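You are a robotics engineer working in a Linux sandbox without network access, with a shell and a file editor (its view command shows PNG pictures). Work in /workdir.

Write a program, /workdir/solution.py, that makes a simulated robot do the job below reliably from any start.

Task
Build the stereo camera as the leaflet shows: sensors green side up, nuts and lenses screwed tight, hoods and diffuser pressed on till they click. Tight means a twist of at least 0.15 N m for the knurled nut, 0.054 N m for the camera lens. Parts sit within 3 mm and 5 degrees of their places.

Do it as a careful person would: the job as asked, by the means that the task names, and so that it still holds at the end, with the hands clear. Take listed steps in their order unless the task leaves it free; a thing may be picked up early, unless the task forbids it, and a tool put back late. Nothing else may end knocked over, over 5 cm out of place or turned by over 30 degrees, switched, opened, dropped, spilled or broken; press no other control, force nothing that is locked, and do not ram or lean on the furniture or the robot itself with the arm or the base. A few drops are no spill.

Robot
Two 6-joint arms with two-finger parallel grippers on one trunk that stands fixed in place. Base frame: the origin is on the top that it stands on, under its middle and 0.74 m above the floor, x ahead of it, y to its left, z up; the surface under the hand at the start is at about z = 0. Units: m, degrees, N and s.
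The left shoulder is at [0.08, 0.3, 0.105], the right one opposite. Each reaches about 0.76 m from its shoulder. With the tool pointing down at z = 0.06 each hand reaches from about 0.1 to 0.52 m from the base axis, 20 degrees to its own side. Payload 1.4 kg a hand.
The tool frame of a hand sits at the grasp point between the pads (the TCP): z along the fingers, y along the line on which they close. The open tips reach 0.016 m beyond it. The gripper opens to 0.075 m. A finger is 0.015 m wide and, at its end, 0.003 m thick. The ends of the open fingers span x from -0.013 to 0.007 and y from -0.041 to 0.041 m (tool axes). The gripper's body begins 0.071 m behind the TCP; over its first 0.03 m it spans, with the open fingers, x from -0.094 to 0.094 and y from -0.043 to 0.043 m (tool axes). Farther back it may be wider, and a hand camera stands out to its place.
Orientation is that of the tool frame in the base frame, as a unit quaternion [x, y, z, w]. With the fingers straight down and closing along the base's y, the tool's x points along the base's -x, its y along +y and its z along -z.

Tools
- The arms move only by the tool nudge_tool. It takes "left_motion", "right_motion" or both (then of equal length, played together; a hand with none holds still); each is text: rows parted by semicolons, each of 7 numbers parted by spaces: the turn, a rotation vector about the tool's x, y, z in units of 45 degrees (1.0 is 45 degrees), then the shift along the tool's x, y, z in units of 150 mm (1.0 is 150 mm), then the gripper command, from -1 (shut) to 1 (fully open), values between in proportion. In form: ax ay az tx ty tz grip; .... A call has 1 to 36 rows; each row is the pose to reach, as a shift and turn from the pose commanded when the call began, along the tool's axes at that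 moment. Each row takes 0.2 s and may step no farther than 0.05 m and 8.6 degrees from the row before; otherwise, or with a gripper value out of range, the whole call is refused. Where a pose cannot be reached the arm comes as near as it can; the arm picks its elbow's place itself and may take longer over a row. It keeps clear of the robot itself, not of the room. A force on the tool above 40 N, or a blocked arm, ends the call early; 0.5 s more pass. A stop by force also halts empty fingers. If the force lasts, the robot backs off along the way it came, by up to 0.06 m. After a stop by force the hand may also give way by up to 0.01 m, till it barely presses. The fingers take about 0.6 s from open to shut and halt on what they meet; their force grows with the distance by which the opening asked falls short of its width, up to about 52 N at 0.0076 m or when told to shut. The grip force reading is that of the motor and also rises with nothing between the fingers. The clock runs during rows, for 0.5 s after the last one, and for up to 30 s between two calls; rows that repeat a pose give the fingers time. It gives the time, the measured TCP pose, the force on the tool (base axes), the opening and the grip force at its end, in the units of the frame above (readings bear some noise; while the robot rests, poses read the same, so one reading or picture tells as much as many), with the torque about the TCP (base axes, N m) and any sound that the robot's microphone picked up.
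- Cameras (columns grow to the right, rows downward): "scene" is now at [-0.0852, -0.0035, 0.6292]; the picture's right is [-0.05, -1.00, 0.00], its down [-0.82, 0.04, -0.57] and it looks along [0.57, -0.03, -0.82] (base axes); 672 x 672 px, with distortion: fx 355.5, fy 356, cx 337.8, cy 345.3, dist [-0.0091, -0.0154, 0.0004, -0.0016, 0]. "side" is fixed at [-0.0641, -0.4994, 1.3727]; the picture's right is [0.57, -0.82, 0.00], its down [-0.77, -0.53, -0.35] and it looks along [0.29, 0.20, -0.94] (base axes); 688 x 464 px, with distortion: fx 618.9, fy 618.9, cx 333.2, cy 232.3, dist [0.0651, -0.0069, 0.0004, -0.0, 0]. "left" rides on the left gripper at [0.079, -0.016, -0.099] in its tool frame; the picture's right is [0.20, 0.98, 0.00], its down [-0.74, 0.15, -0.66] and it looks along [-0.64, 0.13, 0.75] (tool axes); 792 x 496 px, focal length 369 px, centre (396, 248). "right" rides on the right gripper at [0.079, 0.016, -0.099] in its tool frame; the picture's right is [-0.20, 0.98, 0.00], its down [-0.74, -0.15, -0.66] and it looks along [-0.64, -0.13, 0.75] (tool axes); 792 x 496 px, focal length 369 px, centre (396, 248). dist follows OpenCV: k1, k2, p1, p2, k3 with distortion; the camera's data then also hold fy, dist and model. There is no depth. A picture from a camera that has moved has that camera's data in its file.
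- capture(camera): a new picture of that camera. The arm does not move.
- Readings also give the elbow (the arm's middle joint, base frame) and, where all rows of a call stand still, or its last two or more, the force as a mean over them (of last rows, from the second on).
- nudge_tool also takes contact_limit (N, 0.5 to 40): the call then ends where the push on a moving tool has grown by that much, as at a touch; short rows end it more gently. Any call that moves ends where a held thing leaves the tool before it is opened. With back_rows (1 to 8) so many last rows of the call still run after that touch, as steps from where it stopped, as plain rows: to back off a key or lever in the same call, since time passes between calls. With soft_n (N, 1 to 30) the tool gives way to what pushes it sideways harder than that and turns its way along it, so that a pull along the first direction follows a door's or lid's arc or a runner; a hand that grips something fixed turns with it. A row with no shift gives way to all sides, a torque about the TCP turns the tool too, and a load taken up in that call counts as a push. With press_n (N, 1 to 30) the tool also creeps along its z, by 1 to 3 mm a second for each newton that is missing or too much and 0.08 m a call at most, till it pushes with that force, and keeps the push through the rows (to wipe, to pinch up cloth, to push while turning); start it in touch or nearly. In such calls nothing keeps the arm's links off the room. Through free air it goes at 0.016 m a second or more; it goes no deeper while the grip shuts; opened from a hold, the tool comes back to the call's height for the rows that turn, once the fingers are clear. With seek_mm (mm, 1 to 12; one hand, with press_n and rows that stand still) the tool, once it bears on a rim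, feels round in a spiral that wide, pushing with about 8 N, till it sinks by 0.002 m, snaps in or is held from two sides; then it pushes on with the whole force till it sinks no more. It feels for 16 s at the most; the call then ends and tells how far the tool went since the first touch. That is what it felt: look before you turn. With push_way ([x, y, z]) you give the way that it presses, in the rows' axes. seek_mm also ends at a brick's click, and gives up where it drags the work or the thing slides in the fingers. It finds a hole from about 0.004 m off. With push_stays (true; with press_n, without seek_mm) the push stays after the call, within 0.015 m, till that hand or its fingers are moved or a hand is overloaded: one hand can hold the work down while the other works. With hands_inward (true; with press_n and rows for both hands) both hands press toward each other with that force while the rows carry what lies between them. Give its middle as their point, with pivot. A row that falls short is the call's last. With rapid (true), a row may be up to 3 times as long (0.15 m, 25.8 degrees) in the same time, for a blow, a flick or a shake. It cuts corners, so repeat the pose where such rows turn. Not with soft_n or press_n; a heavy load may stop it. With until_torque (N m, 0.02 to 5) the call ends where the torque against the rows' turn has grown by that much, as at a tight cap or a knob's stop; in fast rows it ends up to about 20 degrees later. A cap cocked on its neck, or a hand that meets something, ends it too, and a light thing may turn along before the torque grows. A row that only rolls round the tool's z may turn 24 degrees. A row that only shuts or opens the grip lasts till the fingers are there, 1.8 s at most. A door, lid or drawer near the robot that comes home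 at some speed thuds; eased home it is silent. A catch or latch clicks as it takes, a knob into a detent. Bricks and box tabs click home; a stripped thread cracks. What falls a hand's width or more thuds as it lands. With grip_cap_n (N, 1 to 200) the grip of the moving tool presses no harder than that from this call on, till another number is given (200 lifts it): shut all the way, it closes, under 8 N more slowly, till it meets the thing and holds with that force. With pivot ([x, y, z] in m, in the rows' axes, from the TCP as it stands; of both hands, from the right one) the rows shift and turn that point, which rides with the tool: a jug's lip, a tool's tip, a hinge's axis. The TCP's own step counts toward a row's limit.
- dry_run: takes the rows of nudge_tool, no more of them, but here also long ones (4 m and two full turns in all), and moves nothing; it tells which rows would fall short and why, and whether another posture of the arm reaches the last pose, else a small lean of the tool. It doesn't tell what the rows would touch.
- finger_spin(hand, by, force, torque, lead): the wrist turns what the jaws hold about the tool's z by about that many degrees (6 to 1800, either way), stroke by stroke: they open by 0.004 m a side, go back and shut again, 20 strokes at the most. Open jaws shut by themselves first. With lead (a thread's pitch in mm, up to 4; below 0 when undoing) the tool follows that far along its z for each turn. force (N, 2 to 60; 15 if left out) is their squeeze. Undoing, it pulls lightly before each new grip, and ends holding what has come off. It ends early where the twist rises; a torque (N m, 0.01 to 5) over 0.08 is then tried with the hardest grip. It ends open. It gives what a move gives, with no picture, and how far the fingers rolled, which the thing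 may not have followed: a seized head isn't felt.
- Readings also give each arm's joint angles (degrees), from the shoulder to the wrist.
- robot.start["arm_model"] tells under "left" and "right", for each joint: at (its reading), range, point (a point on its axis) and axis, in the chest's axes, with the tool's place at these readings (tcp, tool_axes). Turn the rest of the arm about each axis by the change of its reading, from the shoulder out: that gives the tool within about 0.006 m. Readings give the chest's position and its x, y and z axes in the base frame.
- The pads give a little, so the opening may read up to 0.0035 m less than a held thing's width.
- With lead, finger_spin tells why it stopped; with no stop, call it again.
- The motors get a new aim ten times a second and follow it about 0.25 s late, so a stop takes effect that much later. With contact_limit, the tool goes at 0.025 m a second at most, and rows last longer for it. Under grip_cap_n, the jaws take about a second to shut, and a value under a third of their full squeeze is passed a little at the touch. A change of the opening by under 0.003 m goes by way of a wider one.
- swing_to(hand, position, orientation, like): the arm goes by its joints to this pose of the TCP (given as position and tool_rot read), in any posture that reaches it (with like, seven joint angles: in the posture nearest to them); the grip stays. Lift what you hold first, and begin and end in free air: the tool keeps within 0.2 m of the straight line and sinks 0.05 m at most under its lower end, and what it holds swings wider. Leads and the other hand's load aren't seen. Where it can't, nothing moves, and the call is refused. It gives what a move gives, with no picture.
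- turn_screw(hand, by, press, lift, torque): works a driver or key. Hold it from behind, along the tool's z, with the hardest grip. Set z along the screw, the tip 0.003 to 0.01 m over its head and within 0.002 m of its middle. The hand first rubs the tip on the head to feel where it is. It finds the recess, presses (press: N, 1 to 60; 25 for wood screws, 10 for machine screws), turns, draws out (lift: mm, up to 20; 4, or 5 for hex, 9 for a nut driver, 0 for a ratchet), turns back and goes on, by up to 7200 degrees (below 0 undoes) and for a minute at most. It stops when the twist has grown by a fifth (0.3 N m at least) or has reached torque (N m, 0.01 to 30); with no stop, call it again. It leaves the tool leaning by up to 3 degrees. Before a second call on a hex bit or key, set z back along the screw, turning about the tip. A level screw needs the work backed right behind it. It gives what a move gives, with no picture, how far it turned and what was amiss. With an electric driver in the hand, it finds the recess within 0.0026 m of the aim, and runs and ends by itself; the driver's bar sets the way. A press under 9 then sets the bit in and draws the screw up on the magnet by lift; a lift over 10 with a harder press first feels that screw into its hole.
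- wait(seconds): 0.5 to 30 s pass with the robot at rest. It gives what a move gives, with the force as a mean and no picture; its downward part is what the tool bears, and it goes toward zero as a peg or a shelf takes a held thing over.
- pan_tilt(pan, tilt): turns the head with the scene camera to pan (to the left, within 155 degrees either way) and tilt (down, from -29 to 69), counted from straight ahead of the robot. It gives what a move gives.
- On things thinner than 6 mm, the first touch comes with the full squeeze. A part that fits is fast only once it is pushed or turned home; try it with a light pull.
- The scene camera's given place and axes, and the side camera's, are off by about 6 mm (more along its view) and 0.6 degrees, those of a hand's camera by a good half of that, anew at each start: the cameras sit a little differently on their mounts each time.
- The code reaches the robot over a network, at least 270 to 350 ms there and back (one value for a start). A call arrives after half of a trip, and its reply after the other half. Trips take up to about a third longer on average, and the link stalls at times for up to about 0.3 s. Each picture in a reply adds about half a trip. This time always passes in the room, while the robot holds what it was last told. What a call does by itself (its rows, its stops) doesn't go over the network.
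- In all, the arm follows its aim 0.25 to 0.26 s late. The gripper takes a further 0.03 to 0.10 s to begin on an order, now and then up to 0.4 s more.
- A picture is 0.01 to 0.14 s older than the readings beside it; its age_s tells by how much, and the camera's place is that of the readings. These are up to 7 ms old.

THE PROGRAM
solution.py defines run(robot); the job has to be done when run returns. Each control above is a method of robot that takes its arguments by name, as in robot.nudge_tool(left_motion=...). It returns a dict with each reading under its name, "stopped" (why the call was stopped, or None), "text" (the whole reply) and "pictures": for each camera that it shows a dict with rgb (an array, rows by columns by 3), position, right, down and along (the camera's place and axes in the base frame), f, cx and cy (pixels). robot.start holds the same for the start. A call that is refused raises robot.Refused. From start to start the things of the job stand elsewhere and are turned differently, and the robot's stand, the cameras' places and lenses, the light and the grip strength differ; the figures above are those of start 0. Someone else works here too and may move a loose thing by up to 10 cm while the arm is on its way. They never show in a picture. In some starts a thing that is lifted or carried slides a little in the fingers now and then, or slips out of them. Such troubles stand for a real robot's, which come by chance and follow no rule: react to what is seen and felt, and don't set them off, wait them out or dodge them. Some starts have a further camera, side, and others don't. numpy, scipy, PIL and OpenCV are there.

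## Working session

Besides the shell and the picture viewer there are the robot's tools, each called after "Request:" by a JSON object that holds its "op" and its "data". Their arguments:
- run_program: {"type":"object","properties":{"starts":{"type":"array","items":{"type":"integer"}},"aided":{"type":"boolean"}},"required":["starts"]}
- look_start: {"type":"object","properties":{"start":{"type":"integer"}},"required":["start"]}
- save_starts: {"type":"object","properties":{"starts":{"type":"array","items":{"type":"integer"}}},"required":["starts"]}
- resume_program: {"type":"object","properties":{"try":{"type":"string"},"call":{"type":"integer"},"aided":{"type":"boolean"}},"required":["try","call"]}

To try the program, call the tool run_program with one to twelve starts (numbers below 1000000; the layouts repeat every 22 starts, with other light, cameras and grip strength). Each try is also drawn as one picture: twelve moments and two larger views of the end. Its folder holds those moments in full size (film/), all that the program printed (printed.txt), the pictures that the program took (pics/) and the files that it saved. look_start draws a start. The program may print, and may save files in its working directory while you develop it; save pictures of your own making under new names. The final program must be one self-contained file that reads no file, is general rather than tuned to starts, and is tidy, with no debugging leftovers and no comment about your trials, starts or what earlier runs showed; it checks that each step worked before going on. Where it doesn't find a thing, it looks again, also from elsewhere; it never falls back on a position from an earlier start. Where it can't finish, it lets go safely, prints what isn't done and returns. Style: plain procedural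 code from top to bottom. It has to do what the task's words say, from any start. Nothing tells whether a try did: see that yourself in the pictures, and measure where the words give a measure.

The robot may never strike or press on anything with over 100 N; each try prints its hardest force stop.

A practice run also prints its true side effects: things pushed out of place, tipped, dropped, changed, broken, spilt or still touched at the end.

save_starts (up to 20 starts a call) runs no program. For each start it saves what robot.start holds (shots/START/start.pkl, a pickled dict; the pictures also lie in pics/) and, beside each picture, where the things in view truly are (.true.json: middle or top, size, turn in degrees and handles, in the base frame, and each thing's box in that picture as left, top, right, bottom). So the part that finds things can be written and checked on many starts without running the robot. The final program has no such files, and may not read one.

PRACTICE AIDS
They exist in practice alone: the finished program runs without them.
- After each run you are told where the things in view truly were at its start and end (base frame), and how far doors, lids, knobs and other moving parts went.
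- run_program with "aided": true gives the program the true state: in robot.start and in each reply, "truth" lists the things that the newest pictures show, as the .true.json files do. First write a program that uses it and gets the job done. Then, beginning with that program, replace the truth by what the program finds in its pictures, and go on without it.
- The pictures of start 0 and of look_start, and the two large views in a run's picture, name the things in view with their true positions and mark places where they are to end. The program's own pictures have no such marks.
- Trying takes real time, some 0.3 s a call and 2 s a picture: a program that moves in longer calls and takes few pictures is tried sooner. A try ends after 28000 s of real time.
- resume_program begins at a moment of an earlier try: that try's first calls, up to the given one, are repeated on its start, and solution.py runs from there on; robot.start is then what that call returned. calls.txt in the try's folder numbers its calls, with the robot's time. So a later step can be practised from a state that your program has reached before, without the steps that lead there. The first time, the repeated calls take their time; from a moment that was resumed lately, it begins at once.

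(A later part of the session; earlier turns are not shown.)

```bash
cd /workdir; ls; wc -l src/*.py dev/wrap.py; cat solution.py
```

```text
dev
pics
runs
shots
solution.py
src
src_025
src_032
start0
view
   207 src/a_base.py
   109 src/b_parts.py
   206 src/c_edges.py
   110 src/d_motion.py
   132 src/e_views.py
   240 src/f_detect.py
   242 src/g_space.py
   253 src/h_survey.py
   182 src/hb_stray.py
   168 src/i_plan.py
   125 src/j_handle.py
   306 src/l_build.py
   160 dev/wrap.py
  2440 total
import sys,os,random
sys.path.insert(0,'/workdir/dev')
import wrap
def run(robot):
    r=random.Random(int(os.getcwd().split('start')[-1]))
    parts=r.sample([0,1,2,3,6,9,16],2)+r.sample([4,5,7,8,10,11,12,13,14,15],4)
    wrap.main(robot,drops={k:(r.choice([0,0,0,1,1,2]),r.random()) for k in parts})
```

```bash
cd /workdir; cat src/a_base.py src/b_parts.py
```

```text
"""Builds the stereo camera from its loose parts with two arms.

Lengths are in mm and angles in radians, except where the robot is spoken to.
Poses are 4 x 4 matrices. A part's frame has its origin in the middle of its
underside, z up and x along its long side.
"""
import itertools
import math
import re
from contextlib import suppress
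from types import SimpleNamespace as Record

import cv2
import numpy as np
from scipy.spatial.transform import Rotation

DEG = np.pi / 180
UP = np.array([0.0, 0, 1])


class Setback(Exception):
    """Something did not go as planned, and the step has to be tried again."""


class NoWay(Setback):
    """The arm cannot get where it was meant to go."""


# ---------------------------------------------------------------- poses

def pose(x=0.0, y=0.0, z=0.0, yaw=0.0):
    c, s = np.cos(yaw), np.sin(yaw)
    return np.array([[c, -s, 0, x], [s, c, 0, y], [0, 0, 1, z], [0, 0, 0, 1.0]])


def frame(rotation, position):
    T = np.eye(4)
    T[:3, :3], T[:3, 3] = rotation, position
    return T


def inverse(T):
    return frame(T[:3, :3].T, -T[:3, :3].T @ T[:3, 3])


def turn(vector):
    return cv2.Rodrigues(np.array(vector, float))[0]


def about(axis, angle):
    """The rotation about the x, y or z axis (0, 1, 2)."""
    R, i, j = np.eye(3), (axis + 1) % 3, (axis + 2) % 3
    R[i, i] = R[j, j] = math.cos(angle)
    R[j, i] = math.sin(angle)
    R[i, j] = -R[j, i]
    return R


def twist(v):
    """The pose for a shift v[:3] and a rotation vector v[3:]."""
    return frame(turn(v[3:]), v[:3])


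def untwist(T):
    return np.r_[T[:3, 3], Rotation.from_matrix(T[:3, :3]).as_rotvec()]


def apply(T, points):
    return np.asarray(points, float) @ T[:3, :3].T + T[:3, 3]


def yaw_of(T):
    return np.arctan2(T[1, 0], T[0, 0])


def wrap(angle, period=2 * np.pi):
    return (angle + period / 2) % period - period / 2


def length(v):
    return np.linalg.norm(v, axis=-1)


def apart(A, B):
    """Distance and angle between two poses."""
    cosine = (np.sum(A[:3, :3] * B[:3, :3]) - 1) / 2
    return length(A[:3, 3] - B[:3, 3]), np.arccos(np.clip(cosine, -1, 1))


def raised(T, height):
    return pose(z=height) @ T


# ---------------------------------------------------------------- the arms

SIDE = {"left": 1, "right": -1}
DOWN = np.diag([-1.0, 1, -1, 1])
UPPER_ARM, FOREARM, WRIST_DROP = 264.0, np.array([245.0, 0, 60]), 74.0
WRIST_TO_TCP = np.array([44.0, 0, 166.3])
JOINT_RANGE = DEG * np.array([[-145, -85, -64, -176, -86, -116], [145, 115, 83, -3, 86, 116]])
TIP = 15.5  # the fingertips, beyond the TCP
ARM_ERROR = np.r_[np.full(6, 2 * DEG), np.full(4, 0.4 * DEG), 5, 5, 4, np.full(3, 0.6 * DEG)]


def arm_base(hand):
    return np.array([60.0, 300.0 * SIDE[hand], 105.0])


def chain(hand, q):
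    """The tool's pose, and a point on and the direction of each joint's axis."""
    yawed = about(2, q[0])
    upper, fore, wrist = (yawed @ about(1, a) for a in np.cumsum(q[1:4]))
    rolled = wrist @ about(0, q[4])
    tool = rolled @ about(2, q[5]) @ DOWN[:3, :3]
    points = np.cumsum([arm_base(hand), 20 * yawed[:, 0], UPPER_ARM * upper[:, 2],
                        fore @ FOREARM, -WRIST_DROP * wrist[:, 2], (0, 0, 0)], axis=0)
    axes = np.array([(0, 0, 1), *[yawed[:, 1]] * 3, wrist[:, 0], rolled[:, 2]])
    return frame(tool, points[5] + tool @ WRIST_TO_TCP), points, axes


def joints_for(hand, T):
    """Joint angles that put the tool at T; where the arm is too short, the elbow's is out of its range."""
    d = T[:3, 3] - T[:3, :3] @ WRIST_TO_TCP - arm_base(hand)
    yaw = np.arctan2(d[1], d[0])
    M = about(2, -yaw) @ T[:3, :3] @ DOWN[:3, :3]
    pitch = np.arctan2(M[0, 2], M[2, 2])
    x = np.hypot(d[0], d[1]) - 20 + WRIST_DROP * np.sin(pitch)
    z = d[2] + WRIST_DROP * np.cos(pitch)
    span = np.hypot(x, z)
    cosine = (UPPER_ARM ** 2 + span ** 2 - FOREARM @ FOREARM) / (2 * UPPER_ARM * span)
    upper = np.arctan2(x, z) - np.arccos(min(cosine, 1))
    fore = np.arctan2(FOREARM[2], FOREARM[0]) - np.arctan2(z - UPPER_ARM * np.cos(upper),
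                                                           x - UPPER_ARM * np.sin(upper))
    return np.array([yaw, upper, fore - upper, pitch - fore,
                     -np.arcsin(np.clip(M[1, 2], -1, 1)), np.arctan2(M[1, 0], M[1, 1])])


def slack(q):
    """How far the nearest joint is from the end of its range."""
    return np.minimum(q - JOINT_RANGE[0], JOINT_RANGE[1] - q).min()


def gravity_load(hand, q):
    """Torque of the arm's weight (N m) on the four joints that bear it."""
    T, points, axes = chain(hand, q)
    middles = np.array([*(points[1:4] + points[2:5]) / 2, points[4],
                        points[4] + T[:3, :3] @ (10, 0, 70)])
    weights = np.triu(np.tile([1.3, 1.0, 0.45, 0.35, 0.7], (4, 1))) * 0.00981
    levers = weights @ middles - weights.sum(1)[:, None] * points[1:5]
    return axes[1:5, 1] * levers[:, 0] - axes[1:5, 0] * levers[:, 1]


def true_chain(arm, q, load):
    """chain() with the arm's errors: joint offsets, sag under load and its base's place."""
    T, points, axes = chain(arm.hand, q + arm.error[:6] + np.r_[0, arm.error[6:10] * load, 0])
    home = pose(*arm_base(arm.hand))
    base = home @ twist(arm.error[10:]) @ inverse(home)
    return base @ T, apply(base, points), axes @ base[:3, :3].T


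def true_pose(arm, reading):
    q = joints_for(arm.hand, reading)
    return true_chain(arm, q, gravity_load(arm.hand, q))[0]


def reading_for(arm, T):
    """What the tool reads when it truly is at T."""
    reading = T
    for _ in range(3):
        if joints_for(arm.hand, reading)[2] < -75 * DEG:
            break
        reading = reading @ inverse(true_pose(arm, reading)) @ T
    return reading


def joints_at(arm, T):
    """What the joints read when the tool truly is at T."""
    return joints_for(arm.hand, reading_for(arm, T))


def tool_down(x, y, z, yaw, pitch=0.0):
    """Fingers down, leaning forward by pitch; at yaw 0 the hand's camera looks along +x."""
    return pose(x, y, z, yaw) @ twist((0, 0, 0, 0, -pitch, 0)) @ DOWN


def beads(a, b, count, radius):
    return np.c_[np.linspace(a, b, count), np.full(count, radius)]


def arm_balls(hand, q):
    """Balls (x, y, z, radius) round an arm's links, from its foot to its hand's motor."""
    T, points, axes = chain(hand, q)
    forearm = about(2, q[0]) @ about(1, q[1] + q[2])
    return np.vstack([beads(arm_base(hand) - (0, 0, 70), points[1], 2, 48), beads(points[1], points[2], 7, 45)[1:],
                      beads(points[2] + 60 * forearm[:, 2], points[3], 7, 42),
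                      beads(points[4] + 45 * axes[4], points[4], 2, 38), (*apply(T, (-44, 0, -120)), 35)])


def robot_balls(hand, q, opening=75):
    """Balls round an arm and its hand."""
    finger = (-70, 0, -70, 38), (-20, 0, -65, 38), (-12, 5, -25, 27), (0, 0, 2, 16)
    balls = np.array([(86, 0, -106, 30), (35, 0, -115, 22)]
                     + [(x, side * (opening / 2 + y), z, r) for side in (-1, 1) for x, y, z, r in finger])
    return np.vstack([arm_balls(hand, q), np.c_[apply(chain(hand, q)[0], balls[:, :3]), balls[:, 3]]])


MAST = np.vstack([(0, 0, 10, 56), (0, 0, 45, 45), beads((-10, 0, 75), (-150, 0, 540), 20, 27)])


# ---------------------------------------------------------------- the parts

# Colours, as ranges of brightness, redness and greenness (logarithms, against the table's).
ANY = None
COLOURS = {
    "table": [(-0.6, 0.35, -0.06, 0.07, -0.03, 0.03)],
    "steel": [(-0.9, 1.3, 0.17, 0.42, -0.1, 0.0)],
    "mirror": [(-0.9, -0.25, -0.05, 0.3, -0.07, 0.02)],
    "dark": [(-3, -0.8, -0.2, 0.35, -0.14, 0.05), (-0.8, -0.4, 0.12, 0.3, -0.1, 0.0)],
    "hole": [(-3, 0.1, -0.2, 0.6, -0.2, 0.1)],
    "white": [(0.25, 1.3, 0.25, 0.5, -0.07, 0.01)],
    "pale": [(-0.3, 1.3, 0.25, 0.5, -0.07, 0.01)],
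    "shade": [(-0.5, 0.7, 0.15, 0.5, -0.07, 0.01)],
    "paper": [(0.1, 0.9, 0.28, 0.45, -0.07, 0.0)],
    "green": [(-1.1, 0.3, -0.25, 0.5, 0.1, 0.7)],
    "teal": [(-1.0, 0.3, -0.85, -0.1, 0.15, 0.55), (0.5, 1.0, 0.0, 0.4, -0.07, 0.2)],
    "blue": [(-1.3, 0.1, -0.8, -0.25, -0.11, 0.02)],
    "glass": [(-1.4, -0.3, -0.6, -0.12, -0.2, -0.07)],
    "brass": [(-1.3, 0.8, 0.45, 1.9, 0.08, 0.45)],
    "gleam": [(-1.3, 0.8, 0.45, 1.9, 0.08, 0.45), (0.3, 1.3, 0.2, 0.9, -0.07, 0.2)],
    "orange": [(-1.0, 0.3, 1.35, 2.4, 0.0, 0.35)],
    "wood": [(-1.2, 0.4, 0.5, 1.3, -0.05, 0.1)],
    "wall": [(-1.1, -0.65, 0.36, 0.52, -0.07, -0.01)],
}


def box(x, y, z0, z1, half_x, half_y, top, side=None):
    return Record(kind="box", x=x, y=y, z0=z0, z1=z1, a=half_x, b=half_y, top=top, side=side or top)


def rod(x, y, z0, z1, radius, top, side=None):
    return Record(kind="rod", x=x, y=y, z0=z0, z1=z1, a=radius, b=radius, top=top, side=side or top)


def disc(x, z, radius, colour):
    return rod(x, 0, z, z, radius, colour)


def square(z, half, colour):
    return box(0, 0, z, z, half, half, colour)


def kind_of(name, colour, shape, rest=0.0, period=None):
    """rest is the height at which such a part lies ready, period the turn that maps it onto itself."""
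    return Record(name=name, colour=colour, shape=shape, rest=rest, period=period,
                  height=max(e.z1 for e in shape), width=2 * max(e.b for e in shape),
                  radius=max(np.hypot(e.a, e.b) if e.kind == "box" else e.a for e in shape))


KINDS = {k.name: k for k in [
    kind_of("back plate", "steel",
            [box(0, 0, 1, 7.4, 125.3, 27.1, "steel"), square(10.2, 17.4, "steel"), square(12.8, 19, "steel"),
             *[rod(x, 0, 8, 28, 1.4, "steel") for x in (-75, -45, 45, 75)],
             *[rod(x, 0, 8, 54, 2.4, "steel") for x in (-108, 108)]], period=np.pi),
    kind_of("sensor board", "green",
            [box(0, 0, 0.4, 7.6, 19.9, 17.9, "green", ANY), box(0, 0, 8, 8, 5.5, 4.5, ANY),
             disc(-15, 7.7, 1.9, ANY), disc(15, 7.7, 1.9, ANY)], period=np.pi),
    kind_of("light filter", "pale",
            [box(0, 0, 0.3, 3.6, 20, 12, "pale", ANY), disc(0, 4, 7.9, "teal"),
             disc(-15, 3.8, 1.9, ANY), disc(15, 3.8, 1.9, ANY)], rest=14, period=np.pi),
    kind_of("lens holder", "dark",
            [box(0, 0, 0.3, 3.6, 19.9, 6.9, "dark"), disc(-15, 3.7, 2, "dark"), disc(15, 3.7, 2, "dark"),
             rod(0, 0, 0, 23.9, 10.45, "dark"), disc(0, 24, 6.2, "dark")], period=np.pi),
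    kind_of("projector", "blue",
            [box(0, 0, 0.7, 25.9, 17, 17, "blue"), rod(0, 0, 25.9, 44.9, 8.9, ANY),
             disc(0, 46, 7.95, ANY), disc(0, 46, 5, ANY)], period=np.pi / 2),
    kind_of("spacer", "brass", [rod(0, 0, 0, 29, 7.9, "gleam", "brass"), disc(0, 29, 2.8, ANY)]),
    kind_of("front plate", "orange",
            [box(0, 0, 0.1, 4.9, 125.8, 27.8, "orange"), disc(0, 5, 9.9, ANY),
             *[e for s in (-1, 1) for e in (disc(108 * s, 5, 3, ANY), rod(60 * s, 0, 5, 9, 17.95, "orange"),
                                            disc(60 * s, 9.1, 15.3, ANY))]], rest=14, period=np.pi),
    kind_of("nut", "steel", [rod(0, 0, 5.1, 15, 12, "steel", "mirror"), disc(0, 15, 2.65, "hole")]),
    kind_of("lens", "dark", [rod(0, 0, 13.8, 32.7, 13.5, "dark"), rod(0, 0, 10.3, 13.8, 13.7, ANY),
                             rod(0, 0, 6, 10.3, 13.4, "dark"), rod(0, 0, 0, 6, 5.8, ANY), disc(0, 33, 10.1, "glass")]),
    kind_of("hood", "dark", [rod(0, 0, 0.2, 36, 21.45, "dark"), disc(0, 36, 18, ANY)]),
    kind_of("diffuser", "pale", [rod(0, 0, 0, 12.2, 12.1, "white", "shade")]),
]}


def step_of(name, places, home, entry, tip, holds, fix=None, stop=0.0, tight=None, squeeze=None):
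    """A step of the leaflet.

    places: along the back plate; home, entry: the height of the part's underside when it is home and when
    it first meets the work; tip: the fingertips' height on the part; holds: (yaw, width); stop: how far above
    home it stops by itself; tight: N m as read at the wrist; squeeze: N while it is turned.
    """
    return Record(kind=KINDS[name], places=places, home=home, lift=entry - home, tip=tip, holds=holds,
                  fix=fix, stop=stop, tight=tight, squeeze=squeeze)


STEPS = [
    step_of("sensor board", (-60, 60), 8, 28, 1.5, [(0, 36), (90, 40)]),
    step_of("light filter", (-60, 60), 16, 28, 0.8, [(0, 24), (90, 40)]),
    step_of("lens holder", (-60, 60), 20, 28, 10, [(0, 21), (45, 21), (90, 21), (135, 21)]),
    step_of("projector", (0,), 8, 12, 12, [(0, 34)]),
    step_of("spacer", (-108, 108), 8, 54, 12, [(0, 16)]),
    step_of("front plate", (0,), 37, 54, -3, [(0, 55.6)]),
    step_of("nut", (-108, 108), 42, 54, 6, [(0, 24)], "screw", stop=5.6, tight=0.26, squeeze=40),
    step_of("lens", (-60, 60), 37.7, 44, 17, [(0, 28)], "screw", stop=3.2, tight=0.15, squeeze=25),
    step_of("hood", (-60, 60), 42, 71, 14, [(0, 42.8)], "click", stop=2),
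    step_of("diffuser", (0,), 46, 54, 3, [(0, 24.2)], "click", stop=2),
]
ARM_FEET = [box(60, y, 0, 8, 37, 101, ANY) for y in (-300, 300)]


def shifted(shape, x, z):
    return [Record(**{**vars(e), "x": e.x + x, "z0": e.z0 + z, "z1": e.z1 + z}) for e in shape]
```

```bash
cd /workdir; cat src/i_plan.py
```

```text
# ---------------------------------------------------------------- planning grips

PITCHES = DEG * np.array([0, 12, -12, 18, -18, 24, -24, 30, -30, 35, -35, 45, -45, 50, 54, 57])
ROOM = 12.0  # how much wider than a part the fingers open
TIP_CORNERS = np.array([(6.4, 0, 15.1), (5, 0, TIP), (-6.6, 0, 12.8)])


def grip_at(point, tip, yaw, pitch):
    """The tool's pose with its pads on either side of a point (x, y), and its lowest corner at the height tip."""
    T = tool_down(0, 0, 0, yaw, pitch)
    return pose(*point - apply(T, (0, 0, 10))[:2], tip - apply(T, TIP_CORNERS)[:, 2].min()) @ T


def turns_of(kind):
    return [pose(yaw=yaw) for yaw in np.arange(0, 2 * np.pi - 0.01, kind.period or 15 * DEG)]


def strain(space, arm, poses, points):
    """How awkward it is for an arm to pass these poses; infinite if it cannot."""
    if any(slack(joints_for(arm.hand, T)) < -10 * DEG for T in poses):
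        return np.inf
    joints = [joints_at(arm, T) for T in poses]
    least = min(slack(q) for q in joints)
    if least < 2 * DEG or any(intrusion(space, arm, q, points, tight=True) > 0 for q in joints):
        return np.inf
    hand = apply(poses[0], points)
    crowding = sum(np.mean(hand[:, 2] < map_at(heights, hand)) for heights in (space.wide, space.unknown))
    failures = sum(np.exp(-np.sum(np.divide(apart(poses[0], T), spread) ** 2))
                   for other, T in space.failed if other is arm for spread in ((40, 25 * DEG), (10, 3 * DEG)))
    return max(0, 1 - least / (14 * DEG)) + 0.1 * joints[0][5] ** 2 + 6 * crowding + 2.5 * failures


def way_in(T, top):
    """The tool's poses for taking or leaving a part at T: there, farther out, and just clear of the height top."""
    clear = np.clip((top + 8 - apply(T, TIP_CORNERS)[:, 2].min()) / -T[2, 2], 8, 45)
    return [T @ pose(z=-distance) for distance in (0, clear / 2, clear)]


def way_to(T, load):
    """way_in() for taking a part at T as load tells; the grip is raised a little where the table is in the way."""
    grip = T @ inverse(load.pose)
    tips = np.vstack([TIP_CORNERS + (0, side * (load.width + ROOM + 5) / 2, 0) for side in (-1, 1)])
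    return way_in(raised(grip, np.clip(0.8 - apply(grip, tips)[:, 2].min(), 0, 7)), heights_spanned(load.kind, T)[1])


def seat_of(world, step, place):
    works = known(world, world.work_kind)
    if not works:
        raise Setback("the work is not in sight")
    return works[0].spot.pose @ pose(place, 0, step.home)


def best_seat(world, space, arm, step, place, load):
    """The least strain with which a part can be built in as it is held, and its turn on the work."""
    seat, turns, points = seat_of(world, step, place), turns_of(step.kind), hand_points(arm, load.width + ROOM)
    strains = np.array([strain(space, arm, [raised(seat @ turned @ inverse(load.pose), z) for z in (1, step.lift + 9)],
                               points) for turned in turns])
    if step.fix == "screw":
        strains += sum(0.25 * np.isinf(np.roll(strains, k)) for k in range(1, 9))
    return strains.min(), turns[strains.argmin()]


def grips(world, step, pitch, rest):
    """Each arm with each way of holding a part that rests at a height. A flat hand has to grip it higher."""
    body = apply(grip_at(np.zeros(2), rest, 0, pitch), HAND_BODY)[:, 2].min()
    tip = max(step.tip, 0.8 - rest, min(4 - body, step.kind.shape[0].z1 - 8))
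    return [(arm, Record(kind=step.kind, width=width, pose=inverse(grip_at(np.zeros(2), tip, yaw * DEG, pitch))))
            for arm in world.arms.values() for yaw, width in step.holds]


def odd_grips(world, step):
    """Ways of holding a toppled part by which it can only be laid on its side elsewhere: by its ends, or from below."""
    kind, loads = step.kind, []
    for yaw, width in step.holds:
        middle = pose(0, 0, (kind.shape[0].z0 + kind.shape[0].z1) / 2, yaw * DEG)
        ends = pose(0, 0, kind.height / 2, yaw * DEG) @ twist((0, 0, 0, np.pi / 2, 0, 0))
        for centre, pitch, size in ((middle, 135, width), (middle, -135, width), (ends, 0, kind.height)):
            grip = centre @ tool_down(0, 0, 0, 0, pitch * DEG) @ pose(z=-10)
            loads.append(Record(kind=kind, width=size, pose=inverse(grip)))
    return itertools.product(world.arms.values(), loads)


def best_pick(space, arm, thing, load, cost, direct=False):
    """The least awkward of the plans for taking a thing so that it sits in the hand as load tells."""
    points, plans = hand_points(arm, load.width + ROOM), []
    for turned in turns_of(thing.kind):
        poses = way_to(thing.spot.pose @ turned, load)
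        distance, angle = apart(tool_pose(arm), poses[0])
        effort = strain(space, arm, poses, points) + min(distance, 200) / 600 + angle / 4 + 8 * abs(poses[0][2, 1])
        plans.append(Record(thing=thing, arm=arm, load=load, turned=turned, poses=poses, direct=direct,
                            cost=cost + effort))
    return min(plans, key=lambda plan: plan.cost)


def plan_pick(world, step, place):
    """Chooses thing, arm and grip. Unless the plan is direct, the part has to be set down for the seater."""
    things = known(world, step.kind)
    things = list(filter(astray, things))[:1] or things[:sum(other is step for other, _ in world.to_do)]
    spaces = [obstacles(world, thing, idle=True) for thing in things]
    seater, plans = None, []
    for pitch in PITCHES:
        leaning = max(pitch, -1.3 * pitch) / (12 * DEG)
        if seater and min(plan.cost for plan in plans) < leaning + 0.5:
            continue
        may_seat = abs(pitch) <= 24 * DEG or (seater is None and pitch <= 45 * DEG)
        for thing, space in zip(things, spaces):
            T = thing.spot.pose
            for arm, load in grips(world, step, pitch, T[2, 3] if T[2, 2] > 0.9 else 0):
                seat = best_seat(world, space, arm, step, place, load)[0] if may_seat else np.inf
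                if seat + leaning < (seater.cost if seater else np.inf):
                    seater = Record(arm=arm, cost=seat + leaning)
                plans.append(best_pick(space, arm, thing, load, min(seat, 6) + leaning, direct=seat < 8))
    if things[0].spot.pose[2, 2] < 0.5:
        plans += [best_pick(spaces[0], arm, things[0], load, 18) for arm, load in odd_grips(world, step)]
    best = min(plans, key=lambda plan: plan.cost)
    if seater is None or best.cost == np.inf:
        raise Setback(f"the {step.kind.name} or its place is out of reach")
    world.seater = seater.arm
    return best


def lie_for(load):
    """The attitude in which a held part can be set down: upright, or else on its side."""
    up = -load.pose[2, :3]
    if up[2] > 0.4:
        return pose()
    up = np.r_[up[:2], 0] / length(up[:2])
    lie = frame([UP, np.cross(up, UP), up], 0)
    return raised(lie, -heights_spanned(load.kind, lie)[0])


def plan_drop(world, space, arm, load, lie):
    """The tool's poses for setting a load down on bare table in the attitude lie, where the seater can take it."""
    bare = (world.heights == 0) & (world.table > 0) & (space.tight == 0)
    room = CELL * cv2.distanceTransform(np.uint8(bare), cv2.DIST_L2, 3)
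    spots = map_points(room > min(load.kind.radius + 15, 0.9 * room.max()), 10)
    own, seaters = (length(spots - arm_base(one.hand)[:2]) for one in (arm, world.seater or arm))
    awkward = (np.abs(seaters - 330) / 80 + np.abs(own - 360) / 200 + length(spots - arm.reading[:2, 3]) / 300
               + np.maximum(120 - spots[:, 0], 0) / 50 - np.minimum(map_at(room, spots), 80) / 25)
    points, top = hand_points(arm, load.width + ROOM), heights_spanned(load.kind, lie)[1]
    for x, y in spots[np.argsort(awkward)[:120:3]]:
        ways = [way_in(pose(x, y, 2, yaw) @ lie @ inverse(load.pose), top) for yaw in np.arange(0, 360, 20) * DEG]
        strains = [strain(space, arm, poses, points) for poses in ways]
        if min(strains) < 3:
            return ways[np.argmin(strains)]
    return None


def plan_strokes(world, space, step, place):
    """The arm, its grip, and the yaws from which and to which it can best turn a part in its seat."""
    seat, notch, best = seat_of(world, step, place), 10 * DEG, None
    for pitch in PITCHES[PITCHES < 46 * DEG]:
        for arm, load in grips(world, step, pitch, step.home):
            points = hand_points(arm, load.width + ROOM)
            poses = [seat @ pose(yaw=k * notch) @ inverse(load.pose) for k in range(36)]
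            free = [strain(space, arm, [T, raised(T, 12)], points) < 3 for T in poses]
            for first in np.flatnonzero(free):
                count = (free[first:] + free[:first] + [False]).index(False) - 1
                worth = min(count, 18) - abs(pitch) / (4 * DEG) + (apart(tool_pose(arm), seat)[0] < 120)
                if count >= 3 and (best is None or worth > best.worth):
                    best = Record(arm=arm, load=load, worth=worth, start=(first + count) * notch, span=count * notch)
        if best and best.worth >= 15 - abs(pitch) / (4 * DEG):
            break
    if best is None:
        raise Setback(f"the {step.kind.name} is out of reach for turning")
    return best
```

```bash
cd /workdir; cat src/l_build.py
```

```text
# ---------------------------------------------------------------- building parts in

def find_work(world, view, others=()):
    """The work's pose as a hand's camera sees it from close by."""
    guess, fits = seat_of(world, STEPS[0], 0) @ pose(z=-STEPS[0].home), []
    for shift, search_by in (((0, 0, 0), 10), ((0, 0, 0), 0), ((-3, 0, 0), 0), ((3, 0, 0), 0), ((0, 0, 0), 30)):
        fits.append(fit_shape(view, world.work_kind.shape, guess @ pose(*shift),
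                              (4, 4, 1.5, 0.5 * DEG, 0.5 * DEG, 1.5 * DEG), others, search=search_by))
        if fits[-1][1] > 0.8:
            break
    T, support, _ = max(fits, key=lambda fit: fit[1])
    if support < 0.5:
        raise Setback("the work is not where it was")
    known(world, world.work_kind)[0].spot = Record(pose=pose(*T[:2, 3], 0, yaw_of(T)))
    world.work_yaw = yaw_of(T)
    return T


def tool_over(arm, seat, height):
    """The tool's pose that holds its part at a height over a seat."""
    return raised(seat, height) @ inverse(arm.load.pose)


def offset_from(arm, seat):
    """Where the held part is, counted from a seat."""
    return (tool_pose(arm) @ arm.load.pose - seat)[:3, 3]


def lower(world, arm, seat, height, step):
    play(world, arm, [reading_for(arm, tool_over(arm, seat, height))], step=step)


def line_up(world, arm, step, place):
    """Brings the held part over its seat; returns the pose that it is to have, and how far the arm sags."""
    def measure():
        view = look(world, arm)
        return find_work(world, view, [(step.kind.shape, find_load(arm, view))]) @ pose(place, 0, step.home) @ turned

    for _ in range(3):
        space, held = obstacles(world), arm.load.pose
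        cost, turned = best_seat(world, space, arm, step, place, arm.load)
        if cost > 8:
            set_down(world, arm)
            raise NoWay("the part cannot go in as it is held")
        seat = seat_of(world, step, place) @ turned
        first = tool_over(arm, seat, step.lift + 9)
        if step.kind.radius > 50:
            first = min((pose(*aside * seat[:3, 1] + 7 * UP) @ first for aside in (-50, 50)),
                        key=lambda T: strain(space, arm, [T], hand_points(arm, arm.opening)))
        follow(world, arm, go_over(world, arm, [tool_over(arm, seat, 0), first]), step=8)
        sag, seat = max(0, (arm.command - arm.reading)[2, 3]), measure()
        if np.less(apart(held, arm.load.pose), (2.5, 5 * DEG)).all():
            break
    if step.kind.radius > 50:
        follow(world, arm, [tool_over(arm, seat, step.lift + 9 + sag)], step=8)
        return seat, sag
    follow(world, arm, [tool_over(arm, seat, step.lift + 4 + sag)], step=1.5)
    return measure(), sag


def likeliest_spot(touches, sunk, sight, rise_by):
    """Where the seat most likely is, after touches at which the part sank or did not.

    A picture errs most along its line of sight, and by how much shows in the height at which the work is met.
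    """
    grid = np.dstack(np.meshgrid(*[np.arange(-6, 6.1, 0.2)] * 2))
    off = grid - np.clip(0.7 * sight[:2] * rise_by / min(sight[2], -0.5), -2, 2)
    chance = (1 + (length(off) ** 2 - (off @ sight[:2]) ** 2 * 1.2) / 2.5) ** -2.5
    for touch, has_sunk in zip(touches, sunk):
        near = np.exp(-(length(grid - touch[:2]) / 0.8) ** 4)
        chance *= near + 0.001 if has_sunk else 1 - 0.9 * near
    return grid.reshape(-1, 2)[cv2.GaussianBlur(chance, (0, 0), 2).argmax()]


def find_way_in(world, arm, step, seat, sag):
    """Touches down on one spot after another till the held part sinks in; returns the seat as felt."""
    sight = (seat - tool_pose(arm) @ arm.mount)[:3, 3]
    touches, spot, trim = [], np.zeros(2), np.zeros(2)
    for count in range(16):
        waggle = (count > 4) * (count % 3 - 1) * 0.6 / step.kind.radius if step.kind.period else 0
        wanted = pose(*spot) @ seat @ pose(yaw=waggle)
        aim = pose(*trim) @ wanted
        follow(world, arm, [tool_over(arm, aim, step.lift + 2.5 + sag)], step=1.5)
        settle(world, arm, tool_over(arm, wanted, step.lift + 2.5), within=0.5)
        lower(world, arm, aim, step.lift - 8, 1)
        touches.append(offset_from(arm, seat))
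        heights = np.array(touches)[:, 2]
        rim_height = np.percentile(heights, 75)
        sunk = heights < max(rim_height - 1.8, step.lift - 2.7, (step.lift + step.stop) / 2 - 0.5)
        if sunk[-1]:
            return pose(*touches[-1][:2] - spot) @ aim
        lower(world, arm, aim, step.lift + 6 + sag, 4)
        trim = np.clip(trim + 0.5 * (spot - touches[-1][:2]), -4, 4)
        spot = likeliest_spot(touches, sunk, sight / length(sight), rim_height - step.lift)
    raise Setback(f"the {step.kind.name} found no way in")


def slide_home(world, arm, step, seat):
    """Slides the held part down as far as it goes by itself; where it catches, it is eased from side to side."""
    for count in range(14):
        aim = pose(*(count % 7 > 0) * 3 * about(2, 137 * DEG * count)[:2, 0]) @ seat
        if count % 7:
            lower(world, arm, aim, offset_from(arm, seat)[2] + 6, 3)
        lower(world, arm, aim, step.stop - 6, 3)
        if offset_from(arm, seat)[2] < step.stop + 2.5:
            return pose(*offset_from(arm, seat)[:2]) @ seat if count else seat
        if count % 7 == 6:
            play(world, arm, [arm.command] * 2, press_n=3, seek_mm=3, push_way=list(-arm.command[2, :3]))
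            take_aim(world, arm, arm.reading)
            if length(offset_from(arm, seat)[:2]) > 5:
                break
            seat = pose(*offset_from(arm, seat)[:2]) @ seat
    raise Setback(f"the {step.kind.name} stuck on its way in")


def in_seat(world, view, step, place, T):
    """Whether a part that shows at T is in its seat. Pictures tell less along the line of sight."""
    seat = find_work(world, view, [(step.kind.shape, T)]) @ pose(place, 0, step.home + step.stop)
    off, sight = (T - seat)[:3, 3], (T - view.pose)[:3, 3]
    return (length(np.cross(off, sight)) / length(sight) < 3.3 and length(off) < 7
            and apart(facing_like(step.kind, T, yaw_of(seat)), seat)[1] < 9 * DEG)


def press_home(world, arm, step, seat):
    """Presses the held part down till it clicks."""
    for depth in (8, 12, 17, 24):
        if not world.clicked:
            lower(world, arm, seat, -depth, 1.5)
    lower(world, arm, seat, -1, 4)
    if not world.clicked:
        raise Setback(f"the {step.kind.name} did not click")


def start_thread(world, arm, step, seat):
    """Gives the held part a first turn, pressing lightly, so that its thread takes."""
    space, points = obstacles(world), hand_points(arm, arm.load.width + ROOM)
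    poses = []
    for angle in np.arange(7.5, 121, 7.5) * DEG:
        T = tool_over(arm, seat @ pose(yaw=-angle), step.stop)
        if strain(space, arm, [T], points) == np.inf:
            break
        poses.append(reading_for(arm, raised(T, -4)))
    if poses:
        play(world, arm, poses + [raised(poses[-1], 3)])


def insert(world, arm, step, place):
    """Puts the held part in its seat and lets go of it."""
    world.clicked = False
    seat = slide_home(world, arm, step, find_way_in(world, arm, step, *line_up(world, arm, step, place)))
    if step.fix == "click":
        press_home(world, arm, step, seat)
    else:
        view = look(world, arm)
        if not in_seat(world, view, step, place, find_load(arm, view)):
            raise Setback(f"the {step.kind.name} went down beside its seat")
    if step.fix == "screw":
        start_thread(world, arm, step, seat)
    world.placed = True
    let_go(world, arm)


def seen_in_seat(world, arm, step, place, heights):
    """Looks at a part in its seat; returns the seat's pose and the part's height over it."""
    view, home = look(world, arm), pose(place, 0, step.home)
    seat = find_work(world, view, [(step.kind.shape, raised(seat_of(world, step, place), np.mean(heights)))]) @ home
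    sigma = (0.3, 0.3, 3, 0.3 * DEG, 0.3 * DEG, DEG if step.kind.period else 1e-3)
    others = [(world.work_kind.shape, seat @ inverse(home))]
    T, support, _ = max((fit_shape(view, step.kind.shape, raised(seat, z), sigma, others) for z in heights),
                        key=lambda fit: fit[1])
    if support < 0.35:
        world.placed, world.lost = False, Record(kind=step.kind, pose=seat)
        raise Setback(f"the {step.kind.name} is not in its seat")
    return seat, (inverse(seat) @ T)[2, 3]


def stroke(world, arm, step, tool_at, span, near_home):
    """Turns the gripped part by up to span; returns how far it did, and whether the part has come tight."""
    angles = np.linspace(0, span, 2 + int(span / ((7.5 if near_home else 15) * DEG)))[1:]
    if play(world, arm, [reading_for(arm, tool_at(angle)) for angle in angles],
            until_torque=step.tight / 2, rapid=not near_home):
        return span, arm.torque[2] >= step.tight
    turned = min(np.linspace(0, span, 200), key=lambda angle: apart(tool_at(angle), tool_pose(arm))[1])
    for turned in np.arange(turned, min(turned + 36 * DEG, span + 3 * DEG), 3 * DEG):
        follow(world, arm, [tool_at(turned)] * 3)
        if arm.torque[2] >= step.tight:
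            return turned, True
    return turned, False


def screw_in(world, step, place):
    """Turns a part that sits on its thread down, stroke by stroke, till it is tight."""
    plan = plan_strokes(world, obstacles(world, idle=True), step, place)
    arm, seat, height = plan.arm, seat_of(world, step, place), step.stop

    def tool_at(angle):
        return raised(seat, height) @ pose(yaw=plan.start - angle) @ inverse(plan.load.pose)

    over = raised(tool_at(0), step.kind.height - step.tip + 5)
    follow(world, arm, go_over(world, arm, [tool_at(0), over], plan.load.width + ROOM), step=10)
    seat, height = seen_in_seat(world, arm, step, place, np.arange(0, step.stop + 3, 2))
    follow(world, arm, [tool_at(0)], step=4)
    for _ in range(int(12 * 2 * np.pi / plan.span)):
        seat, height = seen_in_seat(world, arm, step, place, height + np.array([-1.5, 0, 1]))
        follow(world, arm, [tool_at(0)], step=2)
        settle(world, arm, tool_at(0), within=1.5)
        set_opening(world, arm, 0, grip_cap_n=step.squeeze)
        if arm.opening < plan.load.width - 6:
            set_opening(world, arm, plan.load.width + ROOM)
            raise Setback(f"the fingers missed the {step.kind.name}")
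        turned, tight = stroke(world, arm, step, tool_at, plan.span, height < 1.8)
        set_opening(world, arm, plan.load.width + ROOM)
        if tight and seen_in_seat(world, arm, step, place, (-1, 0, 1))[1] < 1:
            return
        back = np.linspace(turned, 0, 2 + int(turned / (18 * DEG)))[1:]
        follow(world, arm, [tool_at(angle) for angle in back], rapid=True)
    raise Setback(f"the {step.kind.name} did not come tight")


def mark_built(world, step, place):
    """Adds a part to the model of the work."""
    before = world.work_kind
    colour = "orange" if step.kind.name == "front plate" else before.colour
    shape = before.shape + shifted(step.kind.shape, place, step.home)
    world.work_kind = kind_of(before.name, colour, shape, period=np.pi)
    for work in known(world, before):
        work.kind = world.work_kind
    world.placed, world.clicked, world.failed = False, False, []
    world.to_do.pop(0)


def build_in(world, step, place):
    """Fetches a part, puts it in its place and makes it fast."""
    while not (world.placed or world.clicked):
        holding = [arm for arm in world.arms.values() if arm.load]
        if holding:
            insert(world, holding[0], step, place)
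            if step.fix != "screw":
                seen_in_seat(world, holding[0], step, place, (0, 2))
        else:
            plan = pick(world, step, place)
            if plan.arm.load and not plan.direct:
                set_down(world, plan.arm)
    if step.fix == "screw":
        screw_in(world, step, place)
    mark_built(world, step, place)


# ---------------------------------------------------------------- the job

def recover(world, setbacks):
    """Looks for a part that was lost, or else at the whole table. A part is tried once more as it is held."""
    lost, world.lost = world.lost, None
    for arm in world.arms.values():
        if arm.load and (world.placed or world.clicked):
            let_go(world, arm)
        elif arm.load and setbacks < 2 and known(world, world.work_kind):
            return
        elif arm.load:
            set_down(world, arm)
    if lost and not world.clicked:
        miss(world, lost.kind, lost.pose)
        if look_near(world, world.missed[-1]):
            return
    for arm in world.arms.values():
        park(world, arm)
    look_round(world)


def stand_down(world):
    """Sets down what a hand still holds, parks the arms and turns the head to the work."""
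    for arm in world.arms.values():
        with suppress(Setback, world.robot.Refused):
            if arm.load:
                set_down(world, arm)
    for arm in world.arms.values():
        with suppress(Setback, world.robot.Refused):
            park(world, arm)
    for work in known(world, world.work_kind):
        world.robot.pan_tilt(pan=np.arctan2(work.spot.pose[1, 3], work.spot.pose[0, 3]) / DEG, tilt=58)


def run(robot):
    world, setbacks, upset = new_world(robot), 0, False
    while world.to_do and setbacks < 10:
        world.aim = None
        try:
            if not world.surveyed:
                survey(world)
            elif upset:
                recover(world, setbacks)
            build_in(world, *world.to_do[0])
            setbacks, upset = 0, False
        except (Setback, robot.Refused) as setback:
            print("Setback:", setback)
            upset = not isinstance(setback, NoWay) or bool(world.lost)
            setbacks += 1 if upset else 0.2
            if world.aim and not world.lost:
                world.failed.append(world.aim)
    stand_down(world)
    if world.to_do:
        print("Not done:", ", ".join(step.kind.name for step, _ in world.to_do))
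    else:
        print("The camera is built.")
```

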